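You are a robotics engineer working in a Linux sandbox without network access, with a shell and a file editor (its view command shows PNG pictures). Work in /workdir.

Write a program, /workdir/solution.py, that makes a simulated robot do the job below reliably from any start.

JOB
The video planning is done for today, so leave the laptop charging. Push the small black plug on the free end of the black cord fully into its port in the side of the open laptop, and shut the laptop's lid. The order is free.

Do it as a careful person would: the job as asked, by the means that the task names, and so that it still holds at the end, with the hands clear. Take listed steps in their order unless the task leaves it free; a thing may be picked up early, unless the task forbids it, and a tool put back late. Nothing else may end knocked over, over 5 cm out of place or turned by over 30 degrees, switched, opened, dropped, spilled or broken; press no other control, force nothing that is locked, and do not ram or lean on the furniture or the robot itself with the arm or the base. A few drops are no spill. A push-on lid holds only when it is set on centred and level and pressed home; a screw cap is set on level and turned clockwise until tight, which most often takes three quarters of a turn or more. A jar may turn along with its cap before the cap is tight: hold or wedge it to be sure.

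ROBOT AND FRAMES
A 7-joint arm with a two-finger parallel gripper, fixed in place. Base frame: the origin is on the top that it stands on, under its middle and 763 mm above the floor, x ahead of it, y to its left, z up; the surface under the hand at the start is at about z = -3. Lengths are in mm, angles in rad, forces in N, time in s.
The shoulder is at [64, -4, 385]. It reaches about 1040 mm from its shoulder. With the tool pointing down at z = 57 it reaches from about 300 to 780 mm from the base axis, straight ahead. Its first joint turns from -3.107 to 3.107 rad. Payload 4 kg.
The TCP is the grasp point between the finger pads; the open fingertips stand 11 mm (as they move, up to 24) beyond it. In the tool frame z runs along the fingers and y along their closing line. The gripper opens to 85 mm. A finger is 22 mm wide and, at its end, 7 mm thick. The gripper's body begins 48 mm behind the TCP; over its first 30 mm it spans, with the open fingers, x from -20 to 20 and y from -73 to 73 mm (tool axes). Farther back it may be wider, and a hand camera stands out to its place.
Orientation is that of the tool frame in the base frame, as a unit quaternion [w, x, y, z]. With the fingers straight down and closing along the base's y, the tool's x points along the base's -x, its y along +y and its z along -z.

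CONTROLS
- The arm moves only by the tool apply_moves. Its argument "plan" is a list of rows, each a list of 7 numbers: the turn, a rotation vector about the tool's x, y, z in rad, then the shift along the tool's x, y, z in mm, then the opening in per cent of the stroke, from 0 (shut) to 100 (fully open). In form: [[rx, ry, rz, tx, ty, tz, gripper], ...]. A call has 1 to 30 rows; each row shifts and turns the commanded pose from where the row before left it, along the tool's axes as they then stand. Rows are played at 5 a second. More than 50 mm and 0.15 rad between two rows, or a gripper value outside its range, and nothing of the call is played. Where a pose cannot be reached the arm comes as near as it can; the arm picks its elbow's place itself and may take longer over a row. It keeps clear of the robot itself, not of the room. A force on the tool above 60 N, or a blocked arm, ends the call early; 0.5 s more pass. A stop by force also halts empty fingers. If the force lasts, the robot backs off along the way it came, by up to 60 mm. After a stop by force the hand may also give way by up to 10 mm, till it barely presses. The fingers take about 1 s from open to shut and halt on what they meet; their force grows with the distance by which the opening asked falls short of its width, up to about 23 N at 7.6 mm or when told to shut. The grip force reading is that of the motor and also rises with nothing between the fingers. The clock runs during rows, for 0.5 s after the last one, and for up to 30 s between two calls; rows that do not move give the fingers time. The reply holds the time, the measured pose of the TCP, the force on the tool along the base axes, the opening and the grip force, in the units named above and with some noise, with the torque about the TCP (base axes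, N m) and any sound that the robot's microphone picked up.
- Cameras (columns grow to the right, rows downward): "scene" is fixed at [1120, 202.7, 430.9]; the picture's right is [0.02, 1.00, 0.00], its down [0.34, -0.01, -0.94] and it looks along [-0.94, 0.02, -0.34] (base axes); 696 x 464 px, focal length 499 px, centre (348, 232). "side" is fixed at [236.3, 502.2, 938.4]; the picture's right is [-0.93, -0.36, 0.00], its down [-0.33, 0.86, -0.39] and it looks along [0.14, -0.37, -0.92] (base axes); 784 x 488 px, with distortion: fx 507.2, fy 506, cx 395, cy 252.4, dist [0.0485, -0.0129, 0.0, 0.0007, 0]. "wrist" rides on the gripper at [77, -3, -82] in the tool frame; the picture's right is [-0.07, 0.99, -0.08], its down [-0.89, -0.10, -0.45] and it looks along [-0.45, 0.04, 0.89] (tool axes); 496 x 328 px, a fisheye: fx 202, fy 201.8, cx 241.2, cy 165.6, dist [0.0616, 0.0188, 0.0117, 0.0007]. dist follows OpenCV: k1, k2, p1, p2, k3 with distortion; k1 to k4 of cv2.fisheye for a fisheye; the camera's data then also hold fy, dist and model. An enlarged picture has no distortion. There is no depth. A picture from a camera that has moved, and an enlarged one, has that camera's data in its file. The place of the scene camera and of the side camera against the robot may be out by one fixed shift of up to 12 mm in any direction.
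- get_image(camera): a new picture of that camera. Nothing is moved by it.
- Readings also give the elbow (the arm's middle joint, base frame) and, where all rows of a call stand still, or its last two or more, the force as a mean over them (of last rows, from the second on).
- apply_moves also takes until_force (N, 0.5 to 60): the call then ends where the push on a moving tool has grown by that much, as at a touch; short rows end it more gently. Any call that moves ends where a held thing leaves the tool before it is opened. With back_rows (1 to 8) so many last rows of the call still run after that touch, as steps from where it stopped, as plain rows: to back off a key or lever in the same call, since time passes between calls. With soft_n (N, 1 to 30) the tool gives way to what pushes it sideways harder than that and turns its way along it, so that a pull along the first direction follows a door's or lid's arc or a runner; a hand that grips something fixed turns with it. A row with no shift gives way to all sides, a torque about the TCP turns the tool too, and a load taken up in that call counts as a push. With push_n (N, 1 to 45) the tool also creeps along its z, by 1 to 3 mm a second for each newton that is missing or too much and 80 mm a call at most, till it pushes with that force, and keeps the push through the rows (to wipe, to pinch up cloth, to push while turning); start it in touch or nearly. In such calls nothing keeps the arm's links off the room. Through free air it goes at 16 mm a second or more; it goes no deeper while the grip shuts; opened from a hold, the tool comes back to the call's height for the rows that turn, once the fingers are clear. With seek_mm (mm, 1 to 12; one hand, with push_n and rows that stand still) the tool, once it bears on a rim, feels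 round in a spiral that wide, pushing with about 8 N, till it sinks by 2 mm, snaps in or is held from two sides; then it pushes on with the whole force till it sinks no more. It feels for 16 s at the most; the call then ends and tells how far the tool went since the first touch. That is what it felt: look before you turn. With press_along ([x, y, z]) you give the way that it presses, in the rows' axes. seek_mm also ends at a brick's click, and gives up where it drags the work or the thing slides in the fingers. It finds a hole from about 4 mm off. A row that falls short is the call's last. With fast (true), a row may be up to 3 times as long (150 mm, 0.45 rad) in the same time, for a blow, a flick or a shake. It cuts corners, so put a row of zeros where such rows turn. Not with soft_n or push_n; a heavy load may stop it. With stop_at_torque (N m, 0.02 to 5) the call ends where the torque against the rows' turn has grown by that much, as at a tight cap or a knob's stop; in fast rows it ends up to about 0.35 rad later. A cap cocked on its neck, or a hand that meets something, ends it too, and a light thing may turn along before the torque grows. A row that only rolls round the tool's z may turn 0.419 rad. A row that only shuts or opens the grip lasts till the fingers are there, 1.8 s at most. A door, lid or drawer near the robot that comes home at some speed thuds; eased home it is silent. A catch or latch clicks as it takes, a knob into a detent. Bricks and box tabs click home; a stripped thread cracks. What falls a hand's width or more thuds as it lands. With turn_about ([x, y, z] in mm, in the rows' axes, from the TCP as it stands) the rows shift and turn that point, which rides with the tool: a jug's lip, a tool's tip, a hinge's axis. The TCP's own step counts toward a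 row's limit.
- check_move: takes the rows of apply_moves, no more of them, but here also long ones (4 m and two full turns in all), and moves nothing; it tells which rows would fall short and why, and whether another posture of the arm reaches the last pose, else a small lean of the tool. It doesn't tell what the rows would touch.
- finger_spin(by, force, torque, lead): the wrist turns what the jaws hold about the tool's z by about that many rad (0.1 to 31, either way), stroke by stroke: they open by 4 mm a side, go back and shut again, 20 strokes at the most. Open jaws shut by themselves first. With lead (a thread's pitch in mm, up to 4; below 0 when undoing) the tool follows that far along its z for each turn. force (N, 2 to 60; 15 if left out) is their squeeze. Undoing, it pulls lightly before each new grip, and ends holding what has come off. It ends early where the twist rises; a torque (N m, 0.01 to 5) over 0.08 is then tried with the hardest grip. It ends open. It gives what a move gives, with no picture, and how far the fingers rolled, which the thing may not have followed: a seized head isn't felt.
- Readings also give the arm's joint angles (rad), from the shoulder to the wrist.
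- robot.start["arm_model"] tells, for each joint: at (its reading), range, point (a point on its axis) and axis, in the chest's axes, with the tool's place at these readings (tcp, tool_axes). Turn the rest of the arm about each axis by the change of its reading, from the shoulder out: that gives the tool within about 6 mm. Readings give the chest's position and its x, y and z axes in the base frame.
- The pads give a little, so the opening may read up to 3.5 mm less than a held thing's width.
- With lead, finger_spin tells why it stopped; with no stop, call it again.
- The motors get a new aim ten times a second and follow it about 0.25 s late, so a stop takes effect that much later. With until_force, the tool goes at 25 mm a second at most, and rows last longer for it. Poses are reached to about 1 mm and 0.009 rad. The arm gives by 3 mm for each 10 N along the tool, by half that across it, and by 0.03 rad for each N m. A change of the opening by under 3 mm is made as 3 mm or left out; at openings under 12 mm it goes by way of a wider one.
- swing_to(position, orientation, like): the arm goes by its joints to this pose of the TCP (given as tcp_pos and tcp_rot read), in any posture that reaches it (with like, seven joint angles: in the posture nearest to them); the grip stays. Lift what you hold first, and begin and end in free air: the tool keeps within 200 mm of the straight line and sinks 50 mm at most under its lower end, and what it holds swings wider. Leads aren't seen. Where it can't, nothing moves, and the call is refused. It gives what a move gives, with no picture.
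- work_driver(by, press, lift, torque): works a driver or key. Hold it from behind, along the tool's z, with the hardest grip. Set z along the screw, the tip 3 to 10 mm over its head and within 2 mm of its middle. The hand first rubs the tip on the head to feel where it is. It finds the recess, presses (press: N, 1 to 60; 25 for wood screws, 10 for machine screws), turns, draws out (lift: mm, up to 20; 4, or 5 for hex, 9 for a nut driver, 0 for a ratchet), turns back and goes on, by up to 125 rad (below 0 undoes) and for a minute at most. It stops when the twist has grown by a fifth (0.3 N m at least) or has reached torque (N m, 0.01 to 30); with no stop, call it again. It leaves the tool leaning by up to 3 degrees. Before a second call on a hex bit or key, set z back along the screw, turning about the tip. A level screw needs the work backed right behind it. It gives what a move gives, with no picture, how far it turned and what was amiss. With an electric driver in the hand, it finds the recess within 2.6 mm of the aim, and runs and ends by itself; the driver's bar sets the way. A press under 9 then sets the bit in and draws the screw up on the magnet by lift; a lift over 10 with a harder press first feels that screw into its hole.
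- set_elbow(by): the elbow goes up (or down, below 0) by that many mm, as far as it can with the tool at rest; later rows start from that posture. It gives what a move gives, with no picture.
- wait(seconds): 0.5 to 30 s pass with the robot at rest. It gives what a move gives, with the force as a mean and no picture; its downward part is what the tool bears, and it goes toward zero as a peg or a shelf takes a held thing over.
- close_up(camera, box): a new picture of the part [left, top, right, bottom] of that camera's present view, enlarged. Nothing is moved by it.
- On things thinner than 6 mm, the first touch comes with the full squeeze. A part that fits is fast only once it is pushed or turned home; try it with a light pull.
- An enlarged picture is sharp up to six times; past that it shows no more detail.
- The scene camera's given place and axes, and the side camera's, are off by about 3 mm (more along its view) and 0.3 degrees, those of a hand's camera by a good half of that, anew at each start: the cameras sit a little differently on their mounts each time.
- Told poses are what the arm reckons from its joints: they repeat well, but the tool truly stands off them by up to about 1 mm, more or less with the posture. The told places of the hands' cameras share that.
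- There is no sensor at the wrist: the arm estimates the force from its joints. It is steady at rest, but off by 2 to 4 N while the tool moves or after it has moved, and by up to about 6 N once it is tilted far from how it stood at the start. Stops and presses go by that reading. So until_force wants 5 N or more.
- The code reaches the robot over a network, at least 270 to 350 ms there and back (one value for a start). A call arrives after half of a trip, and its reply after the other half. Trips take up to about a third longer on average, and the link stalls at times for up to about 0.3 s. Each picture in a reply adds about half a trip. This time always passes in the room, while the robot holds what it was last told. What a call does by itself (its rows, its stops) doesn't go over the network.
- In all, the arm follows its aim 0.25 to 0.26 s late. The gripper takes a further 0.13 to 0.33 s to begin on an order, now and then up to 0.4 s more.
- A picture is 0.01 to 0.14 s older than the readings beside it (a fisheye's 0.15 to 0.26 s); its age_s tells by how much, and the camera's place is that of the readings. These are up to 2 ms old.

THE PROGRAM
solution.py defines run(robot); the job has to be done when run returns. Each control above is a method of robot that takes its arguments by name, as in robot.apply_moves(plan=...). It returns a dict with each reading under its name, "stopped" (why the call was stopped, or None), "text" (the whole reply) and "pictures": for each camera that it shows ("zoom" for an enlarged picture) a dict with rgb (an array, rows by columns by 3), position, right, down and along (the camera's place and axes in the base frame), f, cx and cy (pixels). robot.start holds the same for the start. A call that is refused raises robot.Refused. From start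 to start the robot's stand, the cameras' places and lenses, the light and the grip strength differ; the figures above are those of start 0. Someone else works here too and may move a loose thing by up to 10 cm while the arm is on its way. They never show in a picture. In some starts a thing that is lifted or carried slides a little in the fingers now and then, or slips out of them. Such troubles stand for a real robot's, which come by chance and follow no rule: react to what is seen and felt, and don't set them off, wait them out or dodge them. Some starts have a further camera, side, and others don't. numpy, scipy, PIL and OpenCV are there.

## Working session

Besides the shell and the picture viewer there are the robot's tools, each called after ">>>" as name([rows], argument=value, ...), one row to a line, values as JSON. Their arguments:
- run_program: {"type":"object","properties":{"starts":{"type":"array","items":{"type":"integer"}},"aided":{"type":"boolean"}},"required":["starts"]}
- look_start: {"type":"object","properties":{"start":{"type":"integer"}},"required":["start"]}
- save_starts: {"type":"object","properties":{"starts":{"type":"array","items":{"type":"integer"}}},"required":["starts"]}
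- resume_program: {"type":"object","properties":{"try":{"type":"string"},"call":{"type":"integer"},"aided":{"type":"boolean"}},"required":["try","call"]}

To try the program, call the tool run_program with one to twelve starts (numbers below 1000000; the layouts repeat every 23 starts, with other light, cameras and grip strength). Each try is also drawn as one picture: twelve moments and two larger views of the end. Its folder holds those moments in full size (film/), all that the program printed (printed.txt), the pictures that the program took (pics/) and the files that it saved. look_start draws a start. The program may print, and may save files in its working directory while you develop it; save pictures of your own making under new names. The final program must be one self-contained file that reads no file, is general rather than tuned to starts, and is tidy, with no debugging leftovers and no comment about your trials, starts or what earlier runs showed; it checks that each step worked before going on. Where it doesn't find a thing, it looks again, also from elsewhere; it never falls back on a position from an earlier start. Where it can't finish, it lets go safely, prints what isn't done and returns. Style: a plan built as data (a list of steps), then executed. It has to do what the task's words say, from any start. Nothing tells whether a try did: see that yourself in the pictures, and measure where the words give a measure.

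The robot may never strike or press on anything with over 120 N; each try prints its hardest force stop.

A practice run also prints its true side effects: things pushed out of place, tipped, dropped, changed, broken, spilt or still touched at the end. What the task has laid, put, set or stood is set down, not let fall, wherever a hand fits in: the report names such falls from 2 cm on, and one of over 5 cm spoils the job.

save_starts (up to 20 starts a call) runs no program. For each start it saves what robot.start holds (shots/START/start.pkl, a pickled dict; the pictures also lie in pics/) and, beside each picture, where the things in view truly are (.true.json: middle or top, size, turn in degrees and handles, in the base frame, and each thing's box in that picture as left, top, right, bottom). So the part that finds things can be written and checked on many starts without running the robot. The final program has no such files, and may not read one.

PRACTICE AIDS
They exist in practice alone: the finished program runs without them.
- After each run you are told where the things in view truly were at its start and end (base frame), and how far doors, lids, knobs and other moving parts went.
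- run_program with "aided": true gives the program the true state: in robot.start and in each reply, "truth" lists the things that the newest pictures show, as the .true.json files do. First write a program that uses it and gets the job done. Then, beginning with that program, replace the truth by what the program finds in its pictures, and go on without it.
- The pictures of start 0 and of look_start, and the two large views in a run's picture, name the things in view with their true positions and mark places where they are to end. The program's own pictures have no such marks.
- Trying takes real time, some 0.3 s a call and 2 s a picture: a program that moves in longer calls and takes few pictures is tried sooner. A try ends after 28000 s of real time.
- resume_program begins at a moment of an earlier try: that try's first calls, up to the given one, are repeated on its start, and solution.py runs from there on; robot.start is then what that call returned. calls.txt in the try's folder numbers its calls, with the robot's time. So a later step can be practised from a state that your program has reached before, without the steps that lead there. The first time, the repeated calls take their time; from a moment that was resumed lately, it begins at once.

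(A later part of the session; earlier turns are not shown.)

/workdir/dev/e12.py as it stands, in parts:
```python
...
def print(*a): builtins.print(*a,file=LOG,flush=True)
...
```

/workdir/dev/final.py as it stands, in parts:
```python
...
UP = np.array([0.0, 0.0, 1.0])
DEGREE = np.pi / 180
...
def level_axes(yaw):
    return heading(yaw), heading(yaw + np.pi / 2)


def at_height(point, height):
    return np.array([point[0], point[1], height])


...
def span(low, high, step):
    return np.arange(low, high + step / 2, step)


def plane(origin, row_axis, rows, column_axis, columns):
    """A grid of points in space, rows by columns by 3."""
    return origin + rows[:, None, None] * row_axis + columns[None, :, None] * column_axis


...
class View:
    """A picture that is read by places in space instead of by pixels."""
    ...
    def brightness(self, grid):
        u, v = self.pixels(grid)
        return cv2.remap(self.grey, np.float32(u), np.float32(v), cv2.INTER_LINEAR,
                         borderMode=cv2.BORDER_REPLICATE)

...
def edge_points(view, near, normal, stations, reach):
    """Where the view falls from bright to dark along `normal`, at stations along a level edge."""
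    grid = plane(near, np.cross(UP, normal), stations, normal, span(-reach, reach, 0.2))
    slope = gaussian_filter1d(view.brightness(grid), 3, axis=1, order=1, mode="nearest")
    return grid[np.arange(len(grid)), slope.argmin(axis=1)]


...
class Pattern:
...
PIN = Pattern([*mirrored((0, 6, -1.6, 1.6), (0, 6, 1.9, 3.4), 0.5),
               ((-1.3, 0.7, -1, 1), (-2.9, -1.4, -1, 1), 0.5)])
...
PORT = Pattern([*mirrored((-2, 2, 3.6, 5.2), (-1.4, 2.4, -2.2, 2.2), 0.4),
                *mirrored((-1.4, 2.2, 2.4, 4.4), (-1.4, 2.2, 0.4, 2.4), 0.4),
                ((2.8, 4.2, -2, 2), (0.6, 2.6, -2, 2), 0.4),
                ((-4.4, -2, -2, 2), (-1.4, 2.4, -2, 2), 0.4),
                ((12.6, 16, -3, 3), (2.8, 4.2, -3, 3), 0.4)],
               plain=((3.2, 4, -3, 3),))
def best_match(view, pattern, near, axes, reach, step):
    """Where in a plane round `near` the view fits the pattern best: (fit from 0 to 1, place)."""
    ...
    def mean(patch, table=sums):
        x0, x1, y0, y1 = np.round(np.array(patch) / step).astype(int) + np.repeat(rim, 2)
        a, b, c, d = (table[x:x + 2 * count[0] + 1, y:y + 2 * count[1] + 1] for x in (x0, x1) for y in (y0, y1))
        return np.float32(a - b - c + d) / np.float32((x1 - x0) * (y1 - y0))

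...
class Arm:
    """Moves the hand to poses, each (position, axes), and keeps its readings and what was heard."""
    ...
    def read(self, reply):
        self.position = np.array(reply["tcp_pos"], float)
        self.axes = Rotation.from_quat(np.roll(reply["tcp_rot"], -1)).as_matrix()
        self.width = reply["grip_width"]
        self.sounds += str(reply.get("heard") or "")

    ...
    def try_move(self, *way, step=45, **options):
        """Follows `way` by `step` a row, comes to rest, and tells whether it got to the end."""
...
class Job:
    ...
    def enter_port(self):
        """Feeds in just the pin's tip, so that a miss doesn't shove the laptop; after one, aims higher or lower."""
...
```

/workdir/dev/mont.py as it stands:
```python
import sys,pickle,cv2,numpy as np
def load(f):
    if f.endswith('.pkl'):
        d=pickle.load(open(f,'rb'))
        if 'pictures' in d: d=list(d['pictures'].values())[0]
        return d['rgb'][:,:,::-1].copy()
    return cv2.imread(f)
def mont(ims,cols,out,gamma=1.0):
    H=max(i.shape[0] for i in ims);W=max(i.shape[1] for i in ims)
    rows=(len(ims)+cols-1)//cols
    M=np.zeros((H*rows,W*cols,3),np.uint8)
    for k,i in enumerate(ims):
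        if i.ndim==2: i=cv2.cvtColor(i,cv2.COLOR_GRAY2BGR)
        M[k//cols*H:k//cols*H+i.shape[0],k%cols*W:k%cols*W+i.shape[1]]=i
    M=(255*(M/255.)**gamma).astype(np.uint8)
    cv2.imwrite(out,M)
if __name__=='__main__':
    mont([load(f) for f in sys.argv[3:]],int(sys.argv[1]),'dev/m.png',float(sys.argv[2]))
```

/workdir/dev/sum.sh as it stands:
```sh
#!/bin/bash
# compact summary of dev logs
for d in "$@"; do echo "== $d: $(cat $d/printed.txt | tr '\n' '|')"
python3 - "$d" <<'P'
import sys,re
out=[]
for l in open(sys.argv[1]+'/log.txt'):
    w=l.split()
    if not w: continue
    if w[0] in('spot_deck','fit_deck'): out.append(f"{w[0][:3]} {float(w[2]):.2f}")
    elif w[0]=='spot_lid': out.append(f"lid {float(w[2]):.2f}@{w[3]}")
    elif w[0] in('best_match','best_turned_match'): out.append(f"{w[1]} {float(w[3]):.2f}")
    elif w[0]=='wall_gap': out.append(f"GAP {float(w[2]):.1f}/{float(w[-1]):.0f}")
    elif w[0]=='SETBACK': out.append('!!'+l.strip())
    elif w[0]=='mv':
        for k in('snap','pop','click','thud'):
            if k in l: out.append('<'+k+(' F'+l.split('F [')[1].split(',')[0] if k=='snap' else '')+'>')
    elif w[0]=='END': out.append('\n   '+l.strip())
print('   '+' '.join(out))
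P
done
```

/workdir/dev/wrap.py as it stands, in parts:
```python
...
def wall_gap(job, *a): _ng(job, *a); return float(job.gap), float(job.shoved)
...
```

View /workdir/runs/030_start310/film.png

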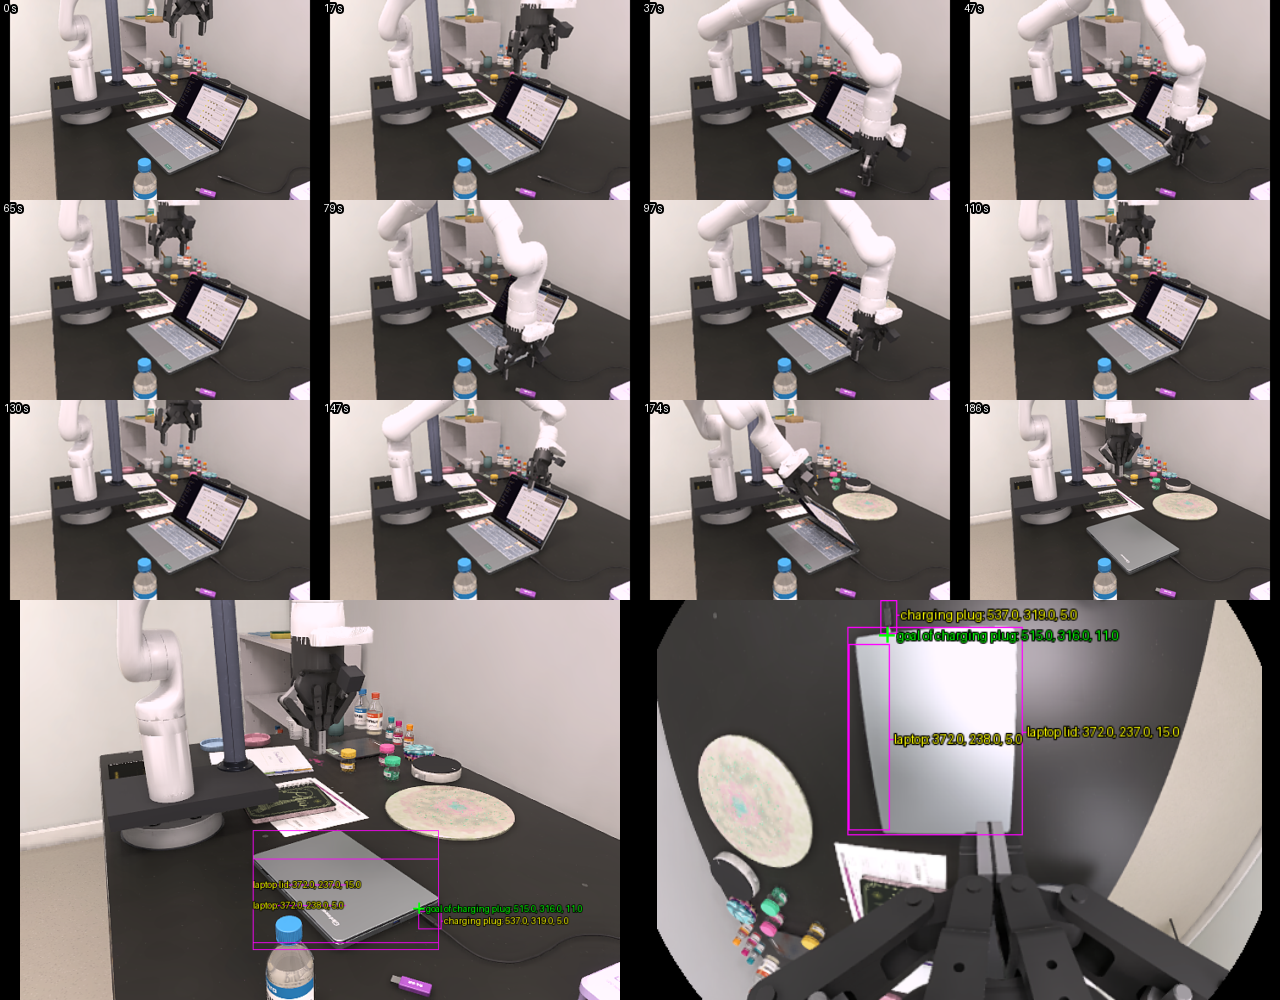

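```bash
cd /workdir && P=runs/030_start310/pics; python3 dev/mont.py 3 0.6 $P/013_zoom.png $P/027_zoom.png $P/031_zoom.png $P/035_zoom.png $P/038_zoom.png $P/041_zoom.png $P/057_zoom.png $P/059_zoom.png $P/061_zoom.png; cat dev/final.py dev/wrap.py > solution.py
```

```text
(no output)
```

View /workdir/dev/m.png

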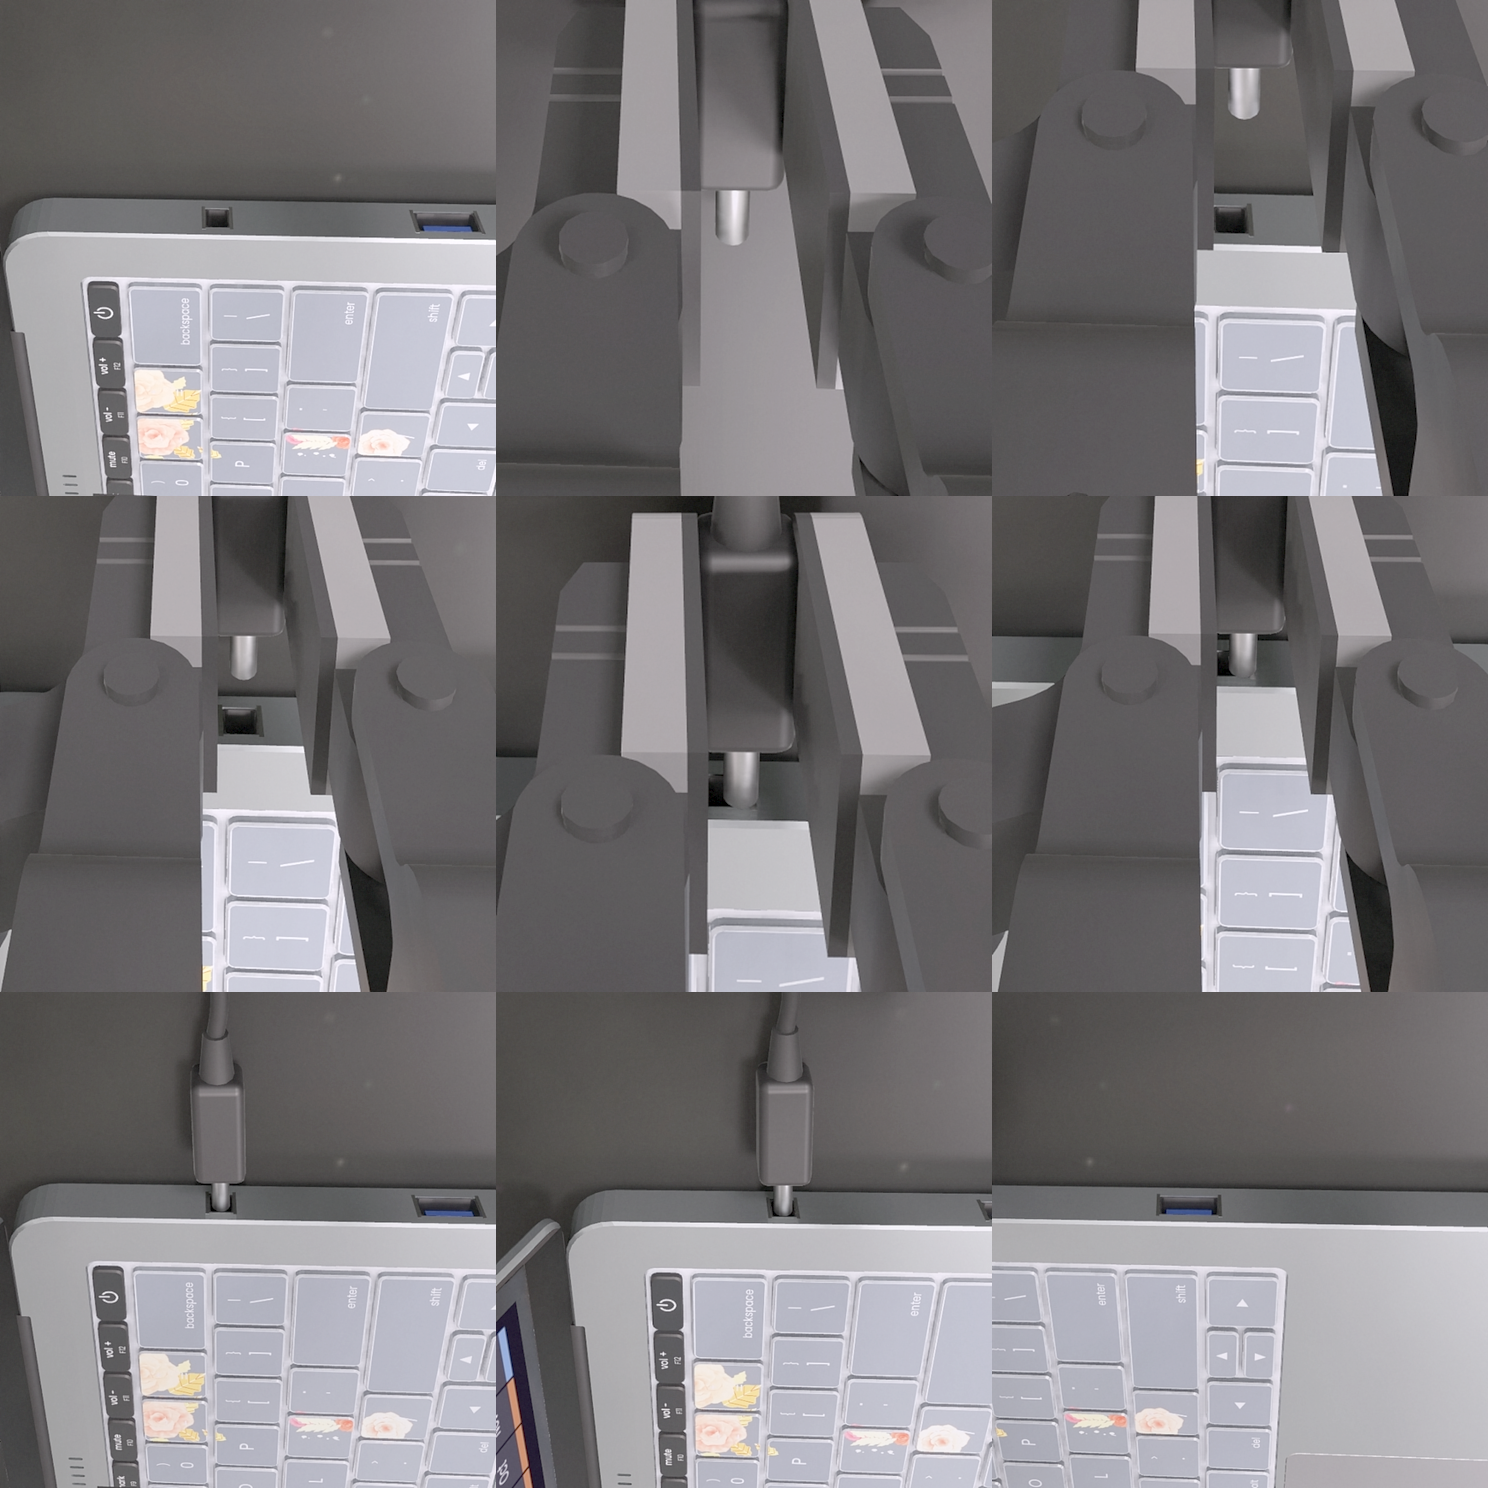

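>>> run_program(starts=[310], aided=true)

```text
start 310: the program ran to its end; ended at 171 s after 97 calls; force stops 0; side effects: none; picture: runs/031_start310/film.png
truly, at the start (base frame, mm): charging plug middle [623.0, 295.0, 4.0], turned 127.0 degrees; laptop lid middle [351.0, 399.0, 97.0], turned to 121.2 degrees (shut 0.0, open 127.0); full stop key middle [436.0, 261.0, 11.0], slid to -0.0 (shut 0.0, open 1.0); comma key middle [418.0, 259.0, 11.0], slid to -0.0 (shut 0.0, open 1.0); delete key middle [444.0, 244.0, 11.0], slid to -0.0 (shut 0.0, open 1.0); slash key middle [455.0, 264.0, 11.0], slid to -0.0 (shut 0.0, open 1.0); l key middle [425.0, 278.0, 11.0], slid to -0.0 (shut 0.0, open 1.0); semicolon key middle [443.0, 281.0, 11.0], slid to -0.0 (shut 0.0, open 1.0); right alt key middle [422.0, 241.0, 11.0], slid to -0.0 (shut 0.0, open 1.0); left arrow key middle [462.0, 246.0, 11.0], slid to -0.0 (shut 0.0, open 1.0); k key middle [406.0, 276.0, 11.0], slid to -0.0 (shut 0.0, open 1.0); quote key middle [462.0, 283.0, 11.0], slid to -0.0 (shut 0.0, open 1.0); m key middle [399.0, 256.0, 11.0], slid to -0.0 (shut 0.0, open 1.0); p key middle [436.0, 299.0, 11.0], slid to -0.0 (shut 0.0, open 1.0); o key middle [417.0, 296.0, 11.0], slid to -0.0 (shut 0.0, open 1.0); left bracket key middle [455.0, 301.0, 11.0], slid to -0.0 (shut 0.0, open 1.0)
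truly, at the end (base frame, mm): charging plug middle [525.0, 317.0, 6.0], turned 98.0 degrees; laptop lid middle [370.0, 236.0, 15.0], turned to -0.0 degrees (shut 0.0, open 127.0); p key middle [433.0, 298.0, 11.0], slid to -0.0 (shut 0.0, open 1.0); left bracket key middle [452.0, 301.0, 11.0], slid to -0.0 (shut 0.0, open 1.0); minus key middle [440.0, 318.0, 11.0], slid to -0.0 (shut 0.0, open 1.0); semicolon key middle [441.0, 281.0, 11.0], slid to -0.0 (shut 0.0, open 1.0); zero key middle [422.0, 315.0, 11.0], slid to -0.0 (shut 0.0, open 1.0); o key middle [415.0, 296.0, 11.0], slid to -0.0 (shut 0.0, open 1.0); quote key middle [459.0, 283.0, 11.0], slid to -0.0 (shut 0.0, open 1.0); l key middle [422.0, 278.0, 11.0], slid to -0.0 (shut 0.0, open 1.0); equals key middle [459.0, 320.0, 11.0], slid to -0.0 (shut 0.0, open 1.0); mute key middle [429.0, 331.0, 11.0], slid to -0.0 (shut 0.0, open 1.0); right bracket key middle [471.0, 303.0, 11.0], slid to -0.0 (shut 0.0, open 1.0); volume down key middle [448.0, 333.0, 11.0], slid to -0.0 (shut 0.0, open 1.0); nine key middle [403.0, 313.0, 11.0], slid to -0.0 (shut 0.0, open 1.0); slash key middle [452.0, 264.0, 11.0], slid to -0.0 (shut 0.0, open 1.0)
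truly, parts that move: laptop lid turns from 0 (shut) to 127 (open) degrees: 121.2 at the start, -0 to 121.6 on the way, -0 at the end; full stop key slides from 0 (shut) to 1 (open) mm: -0 at the start, -0 to -0 on the way, -0 at the end; comma key slides from 0 (shut) to 1 (open) mm: -0 at the start, -0 to -0 on the way, -0 at the end; delete key slides from 0 (shut) to 1 (open) mm: -0 at the start, -0 to -0 on the way, -0 at the end; slash key slides from 0 (shut) to 1 (open) mm: -0 at the start, -0 to -0 on the way, -0 at the end; l key slides from 0 (shut) to 1 (open) mm: -0 at the start, -0 to -0 on the way, -0 at the end; semicolon key slides from 0 (shut) to 1 (open) mm: -0 at the start, -0 to -0 on the way, -0 at the end; right alt key slides from 0 (shut) to 1 (open) mm: -0 at the start, -0 to -0 on the way, -0 at the end
bring_plug_to_port: the port isn't where it was
The plug is home and the lid is shut.
```

```bash
cd /workdir && bash dev/sum.sh runs/031_start310; grep -n -A32 '^pick_up_plug' runs/031_start310/log.txt | cut -c1-170 | head -90; cat runs/030_start310/pics/035_zoom.json
```

```text
== runs/031_start310: bring_plug_to_port: the port isn't where it was|The plug is home and the lid is shut.|
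   spo 0.91 fit 1.00 PORT 0.98 PLUG 0.85 PLUG 0.96 PIN 0.73 PORT 0.19 !!SETBACK Setback("the port isn't where it was") spo 0.92 fit 1.00 PORT 0.97 PLUG 0.91 PLUG 0.96 PIN 0.71 PORT 0.97 PIN 0.96 PIN 0.96 PORT 0.98 GAP 5.4/1 <snap F10.7> GAP 0.0/5 BODY 0.99 GAP 0.4/3 spo 0.91 fit 1.00 lid 0.83@2.138 <click> BODY 0.98 GAP 0.2/4 
   END 170.1 piv [356.0, 341.0, 10.0] lid -0.0 (-0.000) plug [525.0, 317.0, 6.0] 8.0 tilt 90 seat -0.6
18:pick_up_plug t 28.6 piv [359.0, 341.0, 10.0] lid 121.2 (2.115) plug [623.0, 295.0, 4.0] 37.0 tilt 90 seat 90.8
19-      mv [627.5, 297.6, 47.0] F [1.7, 0.1, -0.2] w 28.3  
20-      mv [627.2, 297.8, 22.9] F [2.0, 1.5, 3.9] w 28.3  stopped in row 14: the force on the tool changed by as much as was asked; the commanded po
21-      mv [627.1, 297.8, 25.3] F [1.4, 2.0, 2.9] w 28.3  
22-      mv [627.1, 297.8, 25.0] F [1.4, 1.9, 3.0] w 11.2  
23-    best_match PIN v8 0.734 [601.11 286.79   4.23] [-3.97  5.77  0.  ]
24-bring_plug_to_port t 39.9 piv [359.0, 341.0, 10.0] lid 121.2 (2.115) plug [623.0, 295.0, 4.0] 37.0 tilt 90 seat 90.8
25-      mv [627.6, 297.8, 42.1] F [1.5, 0.8, 0.0] w 10.8  
26-      mv [580.4, 316.9, 42.2] F [2.2, -0.4, 2.3] w 11.2  
27-    best_match PORT v9 0.193 [516.09 309.46  -0.87] [ 0.78 -5.95 -7.2 ]
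28-      mv [627.3, 297.2, 41.7] F [1.6, 0.5, 1.8] w 10.8  
29-  SETBACK Setback("the port isn't where it was")
30-      mv [627.3, 298.2, 25.1] F [1.9, 1.3, 5.1] w 10.8  
31-      mv [627.3, 298.2, 25.0] F [1.8, 1.4, 4.9] w 27.9  
32-      mv [626.7, 297.2, 290.2] F [1.2, 0.6, 2.7] w 27.9  
33-find_laptop t 53.4 piv [359.0, 341.0, 10.0] lid 121.2 (2.115) plug [623.0, 296.0, 4.0] 34.0 tilt 90 seat 90.9
34-      mv [626.8, 297.1, 289.8] F [1.3, 0.7, 2.8] w 84.8  
35-      mv [399.9, 250.1, 369.9] F [1.6, -0.6, 1.9] w 84.8  
36-    spot_deck v10 0.916 hinge [356.67 338.4   11.  ] yaw 8.00 306.0x210.0 
37-      mv [387.3, 231.2, 330.7] F [0.9, 1.3, 1.0] w 84.8  
38-      mv [566.5, 256.2, 329.0] F [1.4, -0.1, 2.1] w 84.8  
39-    fit_deck v12 1.000 hinge [358.48 339.83  10.55] yaw 7.49 304.8x210.5 
40-find_port t 63.7 piv [359.0, 341.0, 10.0] lid 121.2 (2.115) plug [623.0, 296.0, 4.0] 34.0 tilt 90 seat 90.9
41-      mv [595.4, 322.3, 290.1] F [1.4, -0.2, 1.7] w 84.8  
42-      mv [585.0, 320.7, 52.2] F [-0.1, 1.0, 0.4] w 84.8  
43-    best_match PORT v13 0.975 [515.41 315.43   6.45] [-0.47  3.57 -0.2 ]
44-find_plug t 68.4 piv [359.0, 341.0, 10.0] lid 121.2 (2.115) plug [623.0, 296.0, 4.0] 34.0 tilt 90 seat 90.9
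45-      mv [585.0, 320.9, 290.7] F [1.1, -0.5, 3.0] w 84.8  
46-      mv [574.2, 295.6, 290.5] F [1.1, -0.4, 1.6] w 84.8  
47-    best_turned_match PLUG v14 0.912 [623.62 296.12   8.55] 0.611 [-23.51 -16.46   0.  ]
48-      mv [550.4, 279.4, 290.6] F [2.1, -0.2, 1.3] w 84.8  
49-    best_turned_match PLUG v15 0.964 [623.69 295.67   8.55] 0.620 [ 0.07 -0.44  0.  ]
50:pick_up_plug t 75.7 piv [359.0, 341.0, 10.0] lid 121.2 (2.115) plug [623.0, 296.0, 4.0] 34.0 tilt 90 seat 90.9
51-      mv [627.7, 298.2, 47.9] F [0.2, 0.1, 1.2] w 27.9  
52-      mv [628.0, 298.4, 23.1] F [2.4, 0.5, 4.6] w 27.9  stopped in row 16: the force on the tool changed by as much as was asked; the commanded po
53-      mv [627.0, 299.1, 25.3] F [2.3, 0.2, 2.7] w 27.9  
54-      mv [627.4, 299.0, 25.1] F [1.4, 0.4, 2.8] w 10.8  
55-    best_match PIN v16 0.714 [604.33 281.49   4.55] [-0.64 -0.82  0.  ]
56-bring_plug_to_port t 87.1 piv [359.0, 341.0, 10.0] lid 121.2 (2.115) plug [623.0, 296.0, 4.0] 36.0 tilt 90 seat 90.9
57-      mv [627.5, 299.1, 41.8] F [0.9, -0.2, 0.2] w 10.8  
58-      mv [581.9, 325.4, 42.1] F [2.3, -1.1, 0.6] w 10.8  
59-    best_match PORT v17 0.970 [515.61 315.66   6.65] [-0.03  0.2   0.  ]
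60-    best_match PIN v17 0.963 [553.17 320.7   21.48] [-0.19 -0.13  0.  ]
61-      mv [563.7, 323.2, 42.3] F [2.5, 1.1, 1.1] w 10.8  
62-enter_port t 92.8 piv [359.0, 341.0, 10.0] lid 121.3 (2.117) plug [558.0, 323.0, 22.0] 8.0 tilt 90 seat 30.0
63-      mv [552.5, 321.8, 26.1] F [2.6, -0.5, 2.3] w 10.8  
64-    best_match PIN v18 0.963 [523.45 317.22   5.48] [-0.32  0.16  0.  ]
65-    best_match PORT v18 0.978 [515.58 315.86   6.45] [-0.03  0.2  -0.2 ]
66-      mv [547.2, 321.4, 26.8] F [2.9, 0.1, 1.8] w 10.8  
67-      mv [539.7, 319.6, 26.0] F [4.5, -0.5, -0.4] w 10.8  
68-    wall_gap v19 5.400 0.576 
69-push_plug_home t 97.7 piv [359.0, 341.0, 10.0] lid 121.4 (2.119) plug [535.0, 319.0, 6.0] 8.0 tilt 90 seat 6.6
70-      mv [530.2, 317.7, 26.6] F [10.7, 1.5, -1.1] w 10.8 snap 
71-    wall_gap v20 0.000 4.636 
72-      mv [530.3, 317.8, 26.5] F [7.5, 0.4, -0.2] w 10.8  
73-      mv [528.6, 318.7, 26.3] F [2.5, 0.1, 1.5] w 27.9  
74-make_sure_of_plug t 103.3 piv [356.0, 341.0, 10.0] lid 121.5 (2.121) plug [525.0, 317.0, 6.0] 8.0 tilt 90 seat -0.6
75-      mv [527.9, 318.0, 289.6] F [-0.1, 0.4, 1.8] w 27.9  
76-      mv [437.0, 298.6, 290.1] F [3.0, -0.3, 1.5] w 27.9  
77-    best_turned_match BODY v21 0.986 [525.86 317.4   10.65] 0.113 [1.77 0.4  0.  ]
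78-    wall_gap v21 0.400 3.233 
79-find_laptop t 107.5 piv [356.0, 341.0, 10.0] lid 121.5 (2.121) plug [525.0, 317.0, 6.0] 8.0 tilt 90 seat -0.6
80-      mv [437.2, 298.4, 289.5] F [3.1, -0.4, 2.0] w 84.8  
81-      mv [400.1, 249.3, 370.4] F [2.7, -0.1, 0.2] w 84.8  
82-    spot_deck v22 0.911 hinge [353.69 337.98  11.  ] yaw 8.00 306.0x210.0 
{"position": [625.8, 337.9, 108.0], "right": [0.0995, -0.9936, -0.054], "down": [-0.9012, -0.113, 0.4184], "along": [-0.4218, 0.007, -0.9067], "f": 892.6, "cx": 131.2, "cy": -157.2, "age_s": 0.227}
```

```bash
cd /workdir && cat > dev/t9.py <<'E'
import sys,json; sys.path.insert(0,'dev')
from final import *
import mont
np.set_printoptions(suppress=True,precision=2)
def load(p):
    d=json.load(open(p+'.json')); d['rgb']=cv2.imread(p+'.png')[:,:,::-1]; return View(d)
P='runs/030_start310/pics/'
yaw=7.49*DEGREE; a,b=level_axes(yaw); port=np.array([515.5,315.6,6.5])
ims=[]
for n in (13,31,35,38,41):
    v=load(P+f'{n:03d}_zoom'); print(n,'cam',v.position,'rel port',(v.position-port)@a,(v.position-port)@b)
    f,p=best_match(v,PORT,port,(UP,b),(8,6),0.2); print('  PORT',f,(p-port)@b,p[2]-port[2])
    if n>13:
        tip=v.position+np.array([523.45,317.22,5.48])-np.array([625.8,337.9,108.0])
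        f,p=best_match(v,PIN,tip,(a,b),(9,7),0.1); print('  PIN',f,(p-tip)@a,(p-tip)@b,'rel port',(p-port)@a,(p-port)@b)
    g=v.brightness(plane(port,a,span(-8,24,0.06),b,span(-9,9,0.06)))
    im=cv2.cvtColor(np.uint8(255*(g/255)**0.5),cv2.COLOR_GRAY2BGR); im[::4,150]=(0,0,255); im[133,::4]=(0,0,255); ims.append(im)
mont.mont(ims,8,'dev/m.png')
E
python3 dev/t9.py; python3 - <<'E'
import json,glob,numpy as np,pickle
from scipy.spatial.transform import Rotation as R
o=[]
for f in sorted(glob.glob('/workdir/shots/*/start.pkl')):
    s=pickle.load(open(f,'rb')); A=R.from_quat(np.roll(s['tcp_rot'],-1)).as_matrix()
    o.append(A.T@(np.array(s['pictures']['wrist']['position'])-s['tcp_pos']))
o=np.array(o); print(len(o),o.min(0),o.max(0),o.mean(0),o.std(0)); print(np.sort(o[:,1]).round(1))
E
```

```text
13 cam [657.6 338.3 132.6] rel port 143.84656636776575 3.983132461263326
  PORT 0.9741347 -0.20000000000002785 0.40000000000000036
31 cam [653.6 341.5 123.3] rel port 140.29782593967613 7.677241470759666
  PORT 0.9492388 -0.39999999999998453 0.0
  PIN 0.9634457 1.1000000000000238 -1.2000000000000104 rel port 37.225411124644936 -0.6846641140009471
35 cam [625.8 337.9 108. ] rel port 112.26575455653888 7.731775594968915
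  PORT 0.9714564 0.0 -0.40000000000000036
  PIN 0.95632434 1.2000000000000097 -1.199999999999991 rel port 9.293339741507584 -0.6301299897916665
38 cam [614.5 334.7 110.2] rel port 100.64504028554215 6.032069787526984
  PORT 0.5808627 2.19999999999998 -0.40000000000000036
  PIN 0.83606666 5.999999999999972 -0.9999999999999823 rel port 2.472625470510824 -2.129835797233533
41 cam [614.6 334.8 109.7] rel port 100.75722236332741 6.118181235220023
  PORT 0.56927556 2.19999999999998 -0.40000000000000036
  PIN 0.83322525 3.900000000000053 -1.0999999999999996 rel port 0.48480754829626305 -2.143724349540639
60 [ 71.39285721  -7.15738584 -86.7       ] [ 83.5   4.5 -80.1] [ 77.42116206  -0.70215566 -83.03419193] [3.42737653 3.58041856 1.92045264]
[-7.2 -6.3 -6.3 -6.2 -6.2 -5.9 -5.6 -5.6 -5.4 -5.1 -4.8 -4.5 -4.4 -4.
 -4.  -3.8 -3.6 -3.6 -3.5 -3.4 -3.4 -3.2 -2.5 -1.9 -1.8 -1.6 -1.1 -1.1
 -1.  -0.1 -0.1  0.   0.4  0.4  0.7  1.2  1.5  1.7  1.9  2.   2.1  2.4
  2.5  2.5  2.5  2.5  2.7  2.8  3.   3.   3.1  3.4  3.5  3.6  3.8  4.3
  4.3  4.3  4.3  4.5]
```

View /workdir/dev/m.png

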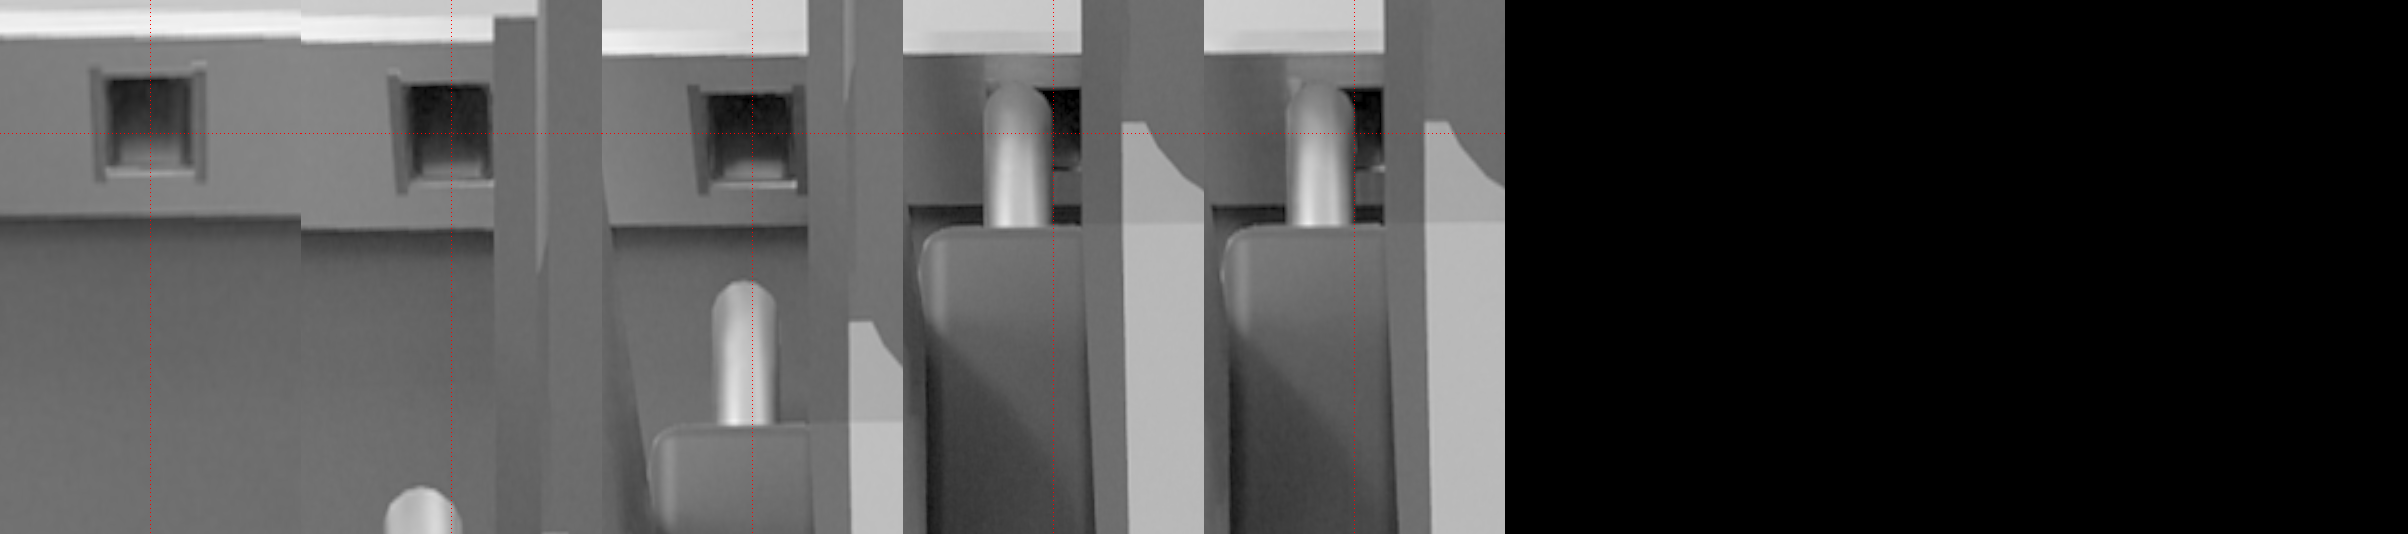

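```bash
cd /workdir && cat >> dev/t9.py <<'E'
v=load(P+'038_zoom'); root=port+a*(0.5+10)-b*2.1
for rr in (0,-2.5):
  e=edge_points(v,at_height(root+a*rr-a*14,10.55),a,np.array([-4.5,-4,-3.5,-3,0,3,3.5,4]),20); print('gaps',(root+a*rr-e)@a)
for n in (35,38,41):
    print(load(P+f'{n:03d}_zoom').axes.ravel().round(4).tolist())
E
python3 dev/t9.py | tail -5
cat > dev/t10.py <<'E'
import re,glob,numpy as np
np.set_printoptions(suppress=True,precision=1,linewidth=200)
arr=lambda s: np.array(s.replace(',',' ').split(),float)
for f in sorted(glob.glob('runs/02[2-9]*/log.txt')+glob.glob('runs/03*/log.txt')):
    L=open(f).read(); m=re.search(r'^enter_port.*?\n(.*?wall_gap[^\n]*)',L,re.S|re.M)
    if not m: continue
    yaw=np.radians(float(re.findall(r'fit_deck.* yaw (\S+)',L[:m.start()])[-1])); b=np.array([-np.sin(yaw),np.cos(yaw),0]); a=np.array([np.cos(yaw),np.sin(yaw),0])
    B=m.group(1); mv=[arr(x) for x in re.findall(r'mv \[([^\]]*)\]',B)]
    if len(mv)!=3: continue
    pin=arr(re.search(r'PIN v\d+ \S+ \[([^\]]*)\]',B).group(1)); port=arr(re.search(r'PORT v\d+ \S+ \[([^\]]*)\]',B).group(1))
    pk=re.findall(r'mv \[([^\]]*)\][^\n]*\n\s+best_match PIN v\d+ (\S+) \[([^\]]*)\] \[([^\]]*)\]\nbring',L[:m.start()])[-1]
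    gh=arr(pk[0])[2]
    print(f[5:17],'lat',np.array([(pin+p-mv[0]-port)@b for p in mv]),'z',np.array([p[2]-gh-1.8 for p in mv]),'pin in tool',np.array([(pin-mv[0])@a,(pin-mv[0])@b]),'pick fit',pk[1],arr(pk[3])[:2],'gap',B.split()[-2])
E
python3 dev/t10.py
```

```text
gaps [11.2 11.2 11.2 11.2  1.2 11.2 11.2 33.2]
gaps [ 8.8  8.8  8.8  8.8 -1.4  8.8  8.8 30.6]
[0.0995, -0.9936, -0.054, -0.9012, -0.113, 0.4184, -0.4218, 0.007, -0.9067]
[0.0998, -0.9935, -0.0548, -0.905, -0.1136, 0.4099, -0.4134, 0.0087, -0.9105]
[0.0999, -0.9935, -0.055, -0.9036, -0.1137, 0.413, -0.4165, 0.0084, -0.909]
025_start1/l lat [ 0.3  0.3 -0.4] z [1.6 1.3 0.2] pin in tool [-26.8   1.5] pick fit 0.958 [0.8 1.4] gap 6.600
025_start117 lat [ 0.8 -0.4 -1. ] z [1.4 1.8 2.4] pin in tool [-29.2   0.2] pick fit 0.964 [-1.3  0.5] gap 9.800
026_start10/ lat [-0.9  0.5 -0.1] z [-0.6 -0.3 -0.4] pin in tool [-29.4  -0.2] pick fit 0.645 [-0.2 -1.8] gap 5.600
026_start119 lat [-0.2 -0.6 -0.6] z [-0.4 -0.6 -0.4] pin in tool [-28.2   3.3] pick fit 0.959 [-0.8  3.4] gap 6.600
027_start114 lat [-0.2 -0.6 -0.5] z [-0.2 -0.2  2.6] pin in tool [-28.    1.9] pick fit 0.464 [1.3 1.9] gap 8.000
027_start119 lat [ 1.1 -0.4 -1.1] z [0.  0.1 0. ] pin in tool [-29.2   3.4] pick fit 0.955 [-0.9  3.7] gap 10.300
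028_start114 lat [0.6 0.8 0.3] z [0.3 0.5 2.6] pin in tool [-26.4   2.3] pick fit 0.499 [2.5 1.3] gap 8.300
031_start310 lat [ 0.3  0.6 -0.2] z [-0.8 -0.1 -0.9] pin in tool [-29.4  -0.8] pick fit 0.714 [-0.6 -0.8] gap 5.400
```

```bash
cd /workdir; cat dev/final.py - > solution.py <<'E'

def run(robot):
    np.set_printoptions(suppress=True, precision=1, linewidth=200)
    arm = Arm(robot); a, b = level_axes(7.49 * DEGREE); M = np.array([a, b, UP])
    p0, A = arm.aim; p0 = p0 + a * 25; out = open('e.txt', 'w')
    def go(s, l=0, z=0, **k):
        g = p0 + a * s + b * l + UP * z
        arm.try_move((g, A), **k)
        print((s, l, z), M @ (arm.position - g), 'rot', 1000 * M @ Rotation.from_matrix(arm.axes @ A.T).as_rotvec(), file=out, flush=True)
    for k in range(3):
        go(11, 0, 15); go(0, step=7); go(0); go(-6); go(-6); go(-14); go(-14)
    for l in (0.3, 0.6, 0.9, 1.2, 1.5, 1.8, 1.2, 0.6, 0, -0.6, -1.2): go(-14, l)
    for k in range(2):
        go(0); go(-3); go(-6); go(-9); go(-12); go(-15)
    go(0); go(-6); go(-14, step=2); go(0); go(-6); go(-14, step=2)
E
```

```text
(no output)
```

>>> resume_program(try="030_start310", call=28)

```text
start 310: the program ran to its end; ended at 117 s after 51 calls; force stops 0; side effects: the hand isn't clear of charging plug; picture: runs/032_start310/film.png
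truly, at the start (base frame, mm): charging plug middle [623.0, 295.0, 4.0], turned 127.0 degrees; laptop lid middle [351.0, 399.0, 97.0], turned to 121.2 degrees (shut 0.0, open 127.0); full stop key middle [436.0, 261.0, 11.0], slid to -0.0 (shut 0.0, open 1.0); comma key middle [418.0, 259.0, 11.0], slid to -0.0 (shut 0.0, open 1.0); delete key middle [444.0, 244.0, 11.0], slid to -0.0 (shut 0.0, open 1.0); slash key middle [455.0, 264.0, 11.0], slid to -0.0 (shut 0.0, open 1.0); l key middle [425.0, 278.0, 11.0], slid to -0.0 (shut 0.0, open 1.0); semicolon key middle [443.0, 281.0, 11.0], slid to -0.0 (shut 0.0, open 1.0); right alt key middle [422.0, 241.0, 11.0], slid to -0.0 (shut 0.0, open 1.0); left arrow key middle [462.0, 246.0, 11.0], slid to -0.0 (shut 0.0, open 1.0); k key middle [406.0, 276.0, 11.0], slid to -0.0 (shut 0.0, open 1.0); quote key middle [462.0, 283.0, 11.0], slid to -0.0 (shut 0.0, open 1.0); m key middle [399.0, 256.0, 11.0], slid to -0.0 (shut 0.0, open 1.0); p key middle [436.0, 299.0, 11.0], slid to -0.0 (shut 0.0, open 1.0); o key middle [417.0, 296.0, 11.0], slid to -0.0 (shut 0.0, open 1.0); left bracket key middle [455.0, 301.0, 11.0], slid to -0.0 (shut 0.0, open 1.0)
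truly, at the end (base frame, mm): charging plug middle [540.0, 317.0, 4.0], turned 104.0 degrees; laptop charging port middle [515.0, 315.0, 6.0], turned 98.0 degrees; laptop lid middle [351.0, 400.0, 97.0], turned to 121.5 degrees (shut 0.0, open 127.0); backslash key middle [493.0, 306.0, 11.0], slid to -0.0 (shut 0.0, open 1.0); power key middle [489.0, 338.0, 11.0], slid to -0.0 (shut 0.0, open 1.0); backspace key middle [486.0, 324.0, 11.0], slid to -0.0 (shut 0.0, open 1.0); enter key middle [488.0, 287.0, 11.0], slid to -0.0 (shut 0.0, open 1.0); right bracket key middle [474.0, 304.0, 11.0], slid to -0.0 (shut 0.0, open 1.0); right shift key middle [486.0, 268.0, 11.0], slid to -0.0 (shut 0.0, open 1.0); right arrow key middle [500.0, 251.0, 11.0], slid to -0.0 (shut 0.0, open 1.0); volume up key middle [470.0, 336.0, 11.0], slid to -0.0 (shut 0.0, open 1.0); equals key middle [462.0, 321.0, 11.0], slid to -0.0 (shut 0.0, open 1.0); up arrow key middle [481.0, 253.0, 11.0], slid to -0.0 (shut 0.0, open 1.0); quote key middle [462.0, 283.0, 11.0], slid to -0.0 (shut 0.0, open 1.0); left bracket key middle [455.0, 301.0, 11.0], slid to -0.0 (shut 0.0, open 1.0); down arrow key middle [482.0, 244.0, 11.0], slid to -0.0 (shut 0.0, open 1.0)
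truly, parts that move: laptop lid turns from 0 (shut) to 127 (open) degrees: 121.2 at the start, 121.2 to 121.5 on the way, 121.5 at the end; full stop key slides from 0 (shut) to 1 (open) mm: -0 at the start, -0 to -0 on the way, -0 at the end; comma key slides from 0 (shut) to 1 (open) mm: -0 at the start, -0 to -0 on the way, -0 at the end; delete key slides from 0 (shut) to 1 (open) mm: -0 at the start, -0 to -0 on the way, -0 at the end; slash key slides from 0 (shut) to 1 (open) mm: -0 at the start, -0 to -0 on the way, -0 at the end; l key slides from 0 (shut) to 1 (open) mm: -0 at the start, -0 to -0 on the way, -0 at the end; semicolon key slides from 0 (shut) to 1 (open) mm: -0 at the start, -0 to -0 on the way, -0 at the end; right alt key slides from 0 (shut) to 1 (open) mm: -0 at the start, -0 to -0 on the way, -0 at the end
```

```bash
cd /workdir && cat $(ls -d runs/* | tail -1)/e.txt
```

```text
(11, 0, 15) [-0.2 -1.   0.1] rot [-0.1 -2.  -0. ]
(0, 0, 0) [3.4 1.4 5.9] rot [  7.2 -12.5   0. ]
(0, 0, 0) [2.7 2.5 5. ] rot [  9.4 -10.6   0. ]
(-6, 0, 0) [3.5 0.6 4.7] rot [  5.2 -12.3   0. ]
(-6, 0, 0) [2.7 0.6 4.5] rot [  5.4 -10.4   0. ]
(-14, 0, 0) [ 3.9 -0.2  4.7] rot [  5.4 -10.4  -2. ]
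(-14, 0, 0) [3.3 0.  4.5] rot [ 5.6 -6.4 -2. ]
(11, 0, 15) [-0.  -1.  -0.5] rot [ 2.  -0.1 -2. ]
(0, 0, 0) [-0.1 -0.1  0.2] rot [ 1.9 -2.1 -2. ]
(0, 0, 0) [ 0.1 -0.4  0.3] rot [ 1.9 -2.1 -2. ]
(-6, 0, 0) [-0.4 -1.   0. ] rot [ 1.9 -2.1 -2. ]
(-6, 0, 0) [-0.4 -1.2 -0.2] rot [ 1.9 -2.1 -2. ]
(-14, 0, 0) [-0.1 -0.7 -0.2] rot [ 1.9 -2.1 -2. ]
(-14, 0, 0) [-0.1 -0.9 -0.4] rot [ 1.9 -2.1 -2. ]
(11, 0, 15) [-0.3 -1.7  0. ] rot [ 2.  -0.1 -2. ]
(0, 0, 0) [-0.6 -0.8 -0.6] rot [ 2.  -0.1  0. ]
(0, 0, 0) [-0.3 -0.9 -0.3] rot [ 2.  -0.1 -2. ]
(-6, 0, 0) [-0.2 -0.9 -0.6] rot [ 2.  -0.1 -2. ]
(-6, 0, 0) [-0.2 -1.1 -0.7] rot [ 2.  -0.1 -2. ]
(-14, 0, 0) [-0.2 -1.1  0.1] rot [ 2.  -0.1 -2. ]
(-14, 0, 0) [-0.2 -1.1 -0.1] rot [ 2.  -0.1 -2. ]
(-14, 0.3, 0) [-0.2 -1.4 -0.1] rot [ 2.  -0.1 -2. ]
(-14, 0.6, 0) [-0.1 -1.2 -0.1] rot [ 2.  -0.1 -2. ]
(-14, 0.9, 0) [ 0.  -1.5  0. ] rot [ 2.  -0.1 -2. ]
(-14, 1.2, 0) [ 0.  -1.8  0. ] rot [ 2.  -0.1 -2. ]
(-14, 1.5, 0) [-0.3 -0.6  0. ] rot [ 2.  -0.1 -2. ]
(-14, 1.8, 0) [-0.3 -0.9  0. ] rot [ 2.  -0.1 -2. ]
(-14, 1.2, 0) [-0.5 -0.8 -0.1] rot [ 2.  -0.1 -2. ]
(-14, 0.6, 0) [-0.  -0.8 -0.1] rot [ 2.  -0.1 -2. ]
(-14, 0, 0) [-0.2 -1.  -0.1] rot [ 2.  -0.1 -2. ]
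(-14, -0.6, 0) [-0.3 -0.4 -0.2] rot [ 2.  -0.1 -2. ]
(-14, -1.2, 0) [-0.1 -1.6 -0.5] rot [ 2.  -0.1 -2. ]
(0, 0, 0) [-0.3 -1.5 -0.5] rot [ 2.  -0.1 -2. ]
(-3, 0, 0) [ 0.5 -1.  -0.6] rot [ 2.  -0.1 -2. ]
(-6, 0, 0) [ 0.1 -1.5  0. ] rot [ 2.  -0.1 -2. ]
(-9, 0, 0) [ 0.1 -0.6  0.1] rot [ 2.  -0.1 -2. ]
(-12, 0, 0) [-0.1 -0.9 -0.2] rot [ 2.  -0.1 -2. ]
(-15, 0, 0) [ 0.3 -1.6  0. ] rot [ 4.  -0.3 -2. ]
(0, 0, 0) [-0.4 -1.8 -0.3] rot [ 2.  -0.1 -2. ]
(-3, 0, 0) [ 0.  -1.2 -0.2] rot [ 2.  -0.1 -2. ]
(-6, 0, 0) [ 0.2 -1.1 -0.4] rot [ 2.  -0.1 -2. ]
(-9, 0, 0) [ 0.3 -0.9 -0.6] rot [ 2.  -0.1 -2. ]
(-12, 0, 0) [ 0.3 -1.1 -0.6] rot [ 2.  -0.1 -2. ]
(-15, 0, 0) [ 0.2 -1.3  0.2] rot [ 4.  -0.3 -2. ]
(0, 0, 0) [-0.7 -1.4 -0.6] rot [ 2.  -0.1 -2. ]
(-6, 0, 0) [ 0.3 -0.8 -0.1] rot [ 2.  -0.1 -2. ]
(-14, 0, 0) [-0.  -1.  -0.6] rot [ 2.  -0.1 -2. ]
(0, 0, 0) [-0.3 -1.4 -1. ] rot [ 2.  -0.1 -2. ]
(-6, 0, 0) [ 0.2 -1.2 -0.7] rot [ 2.  -0.1 -2. ]
(-14, 0, 0) [-0.1 -0.9 -0.3] rot [ 2.  -0.1 -2. ]
```

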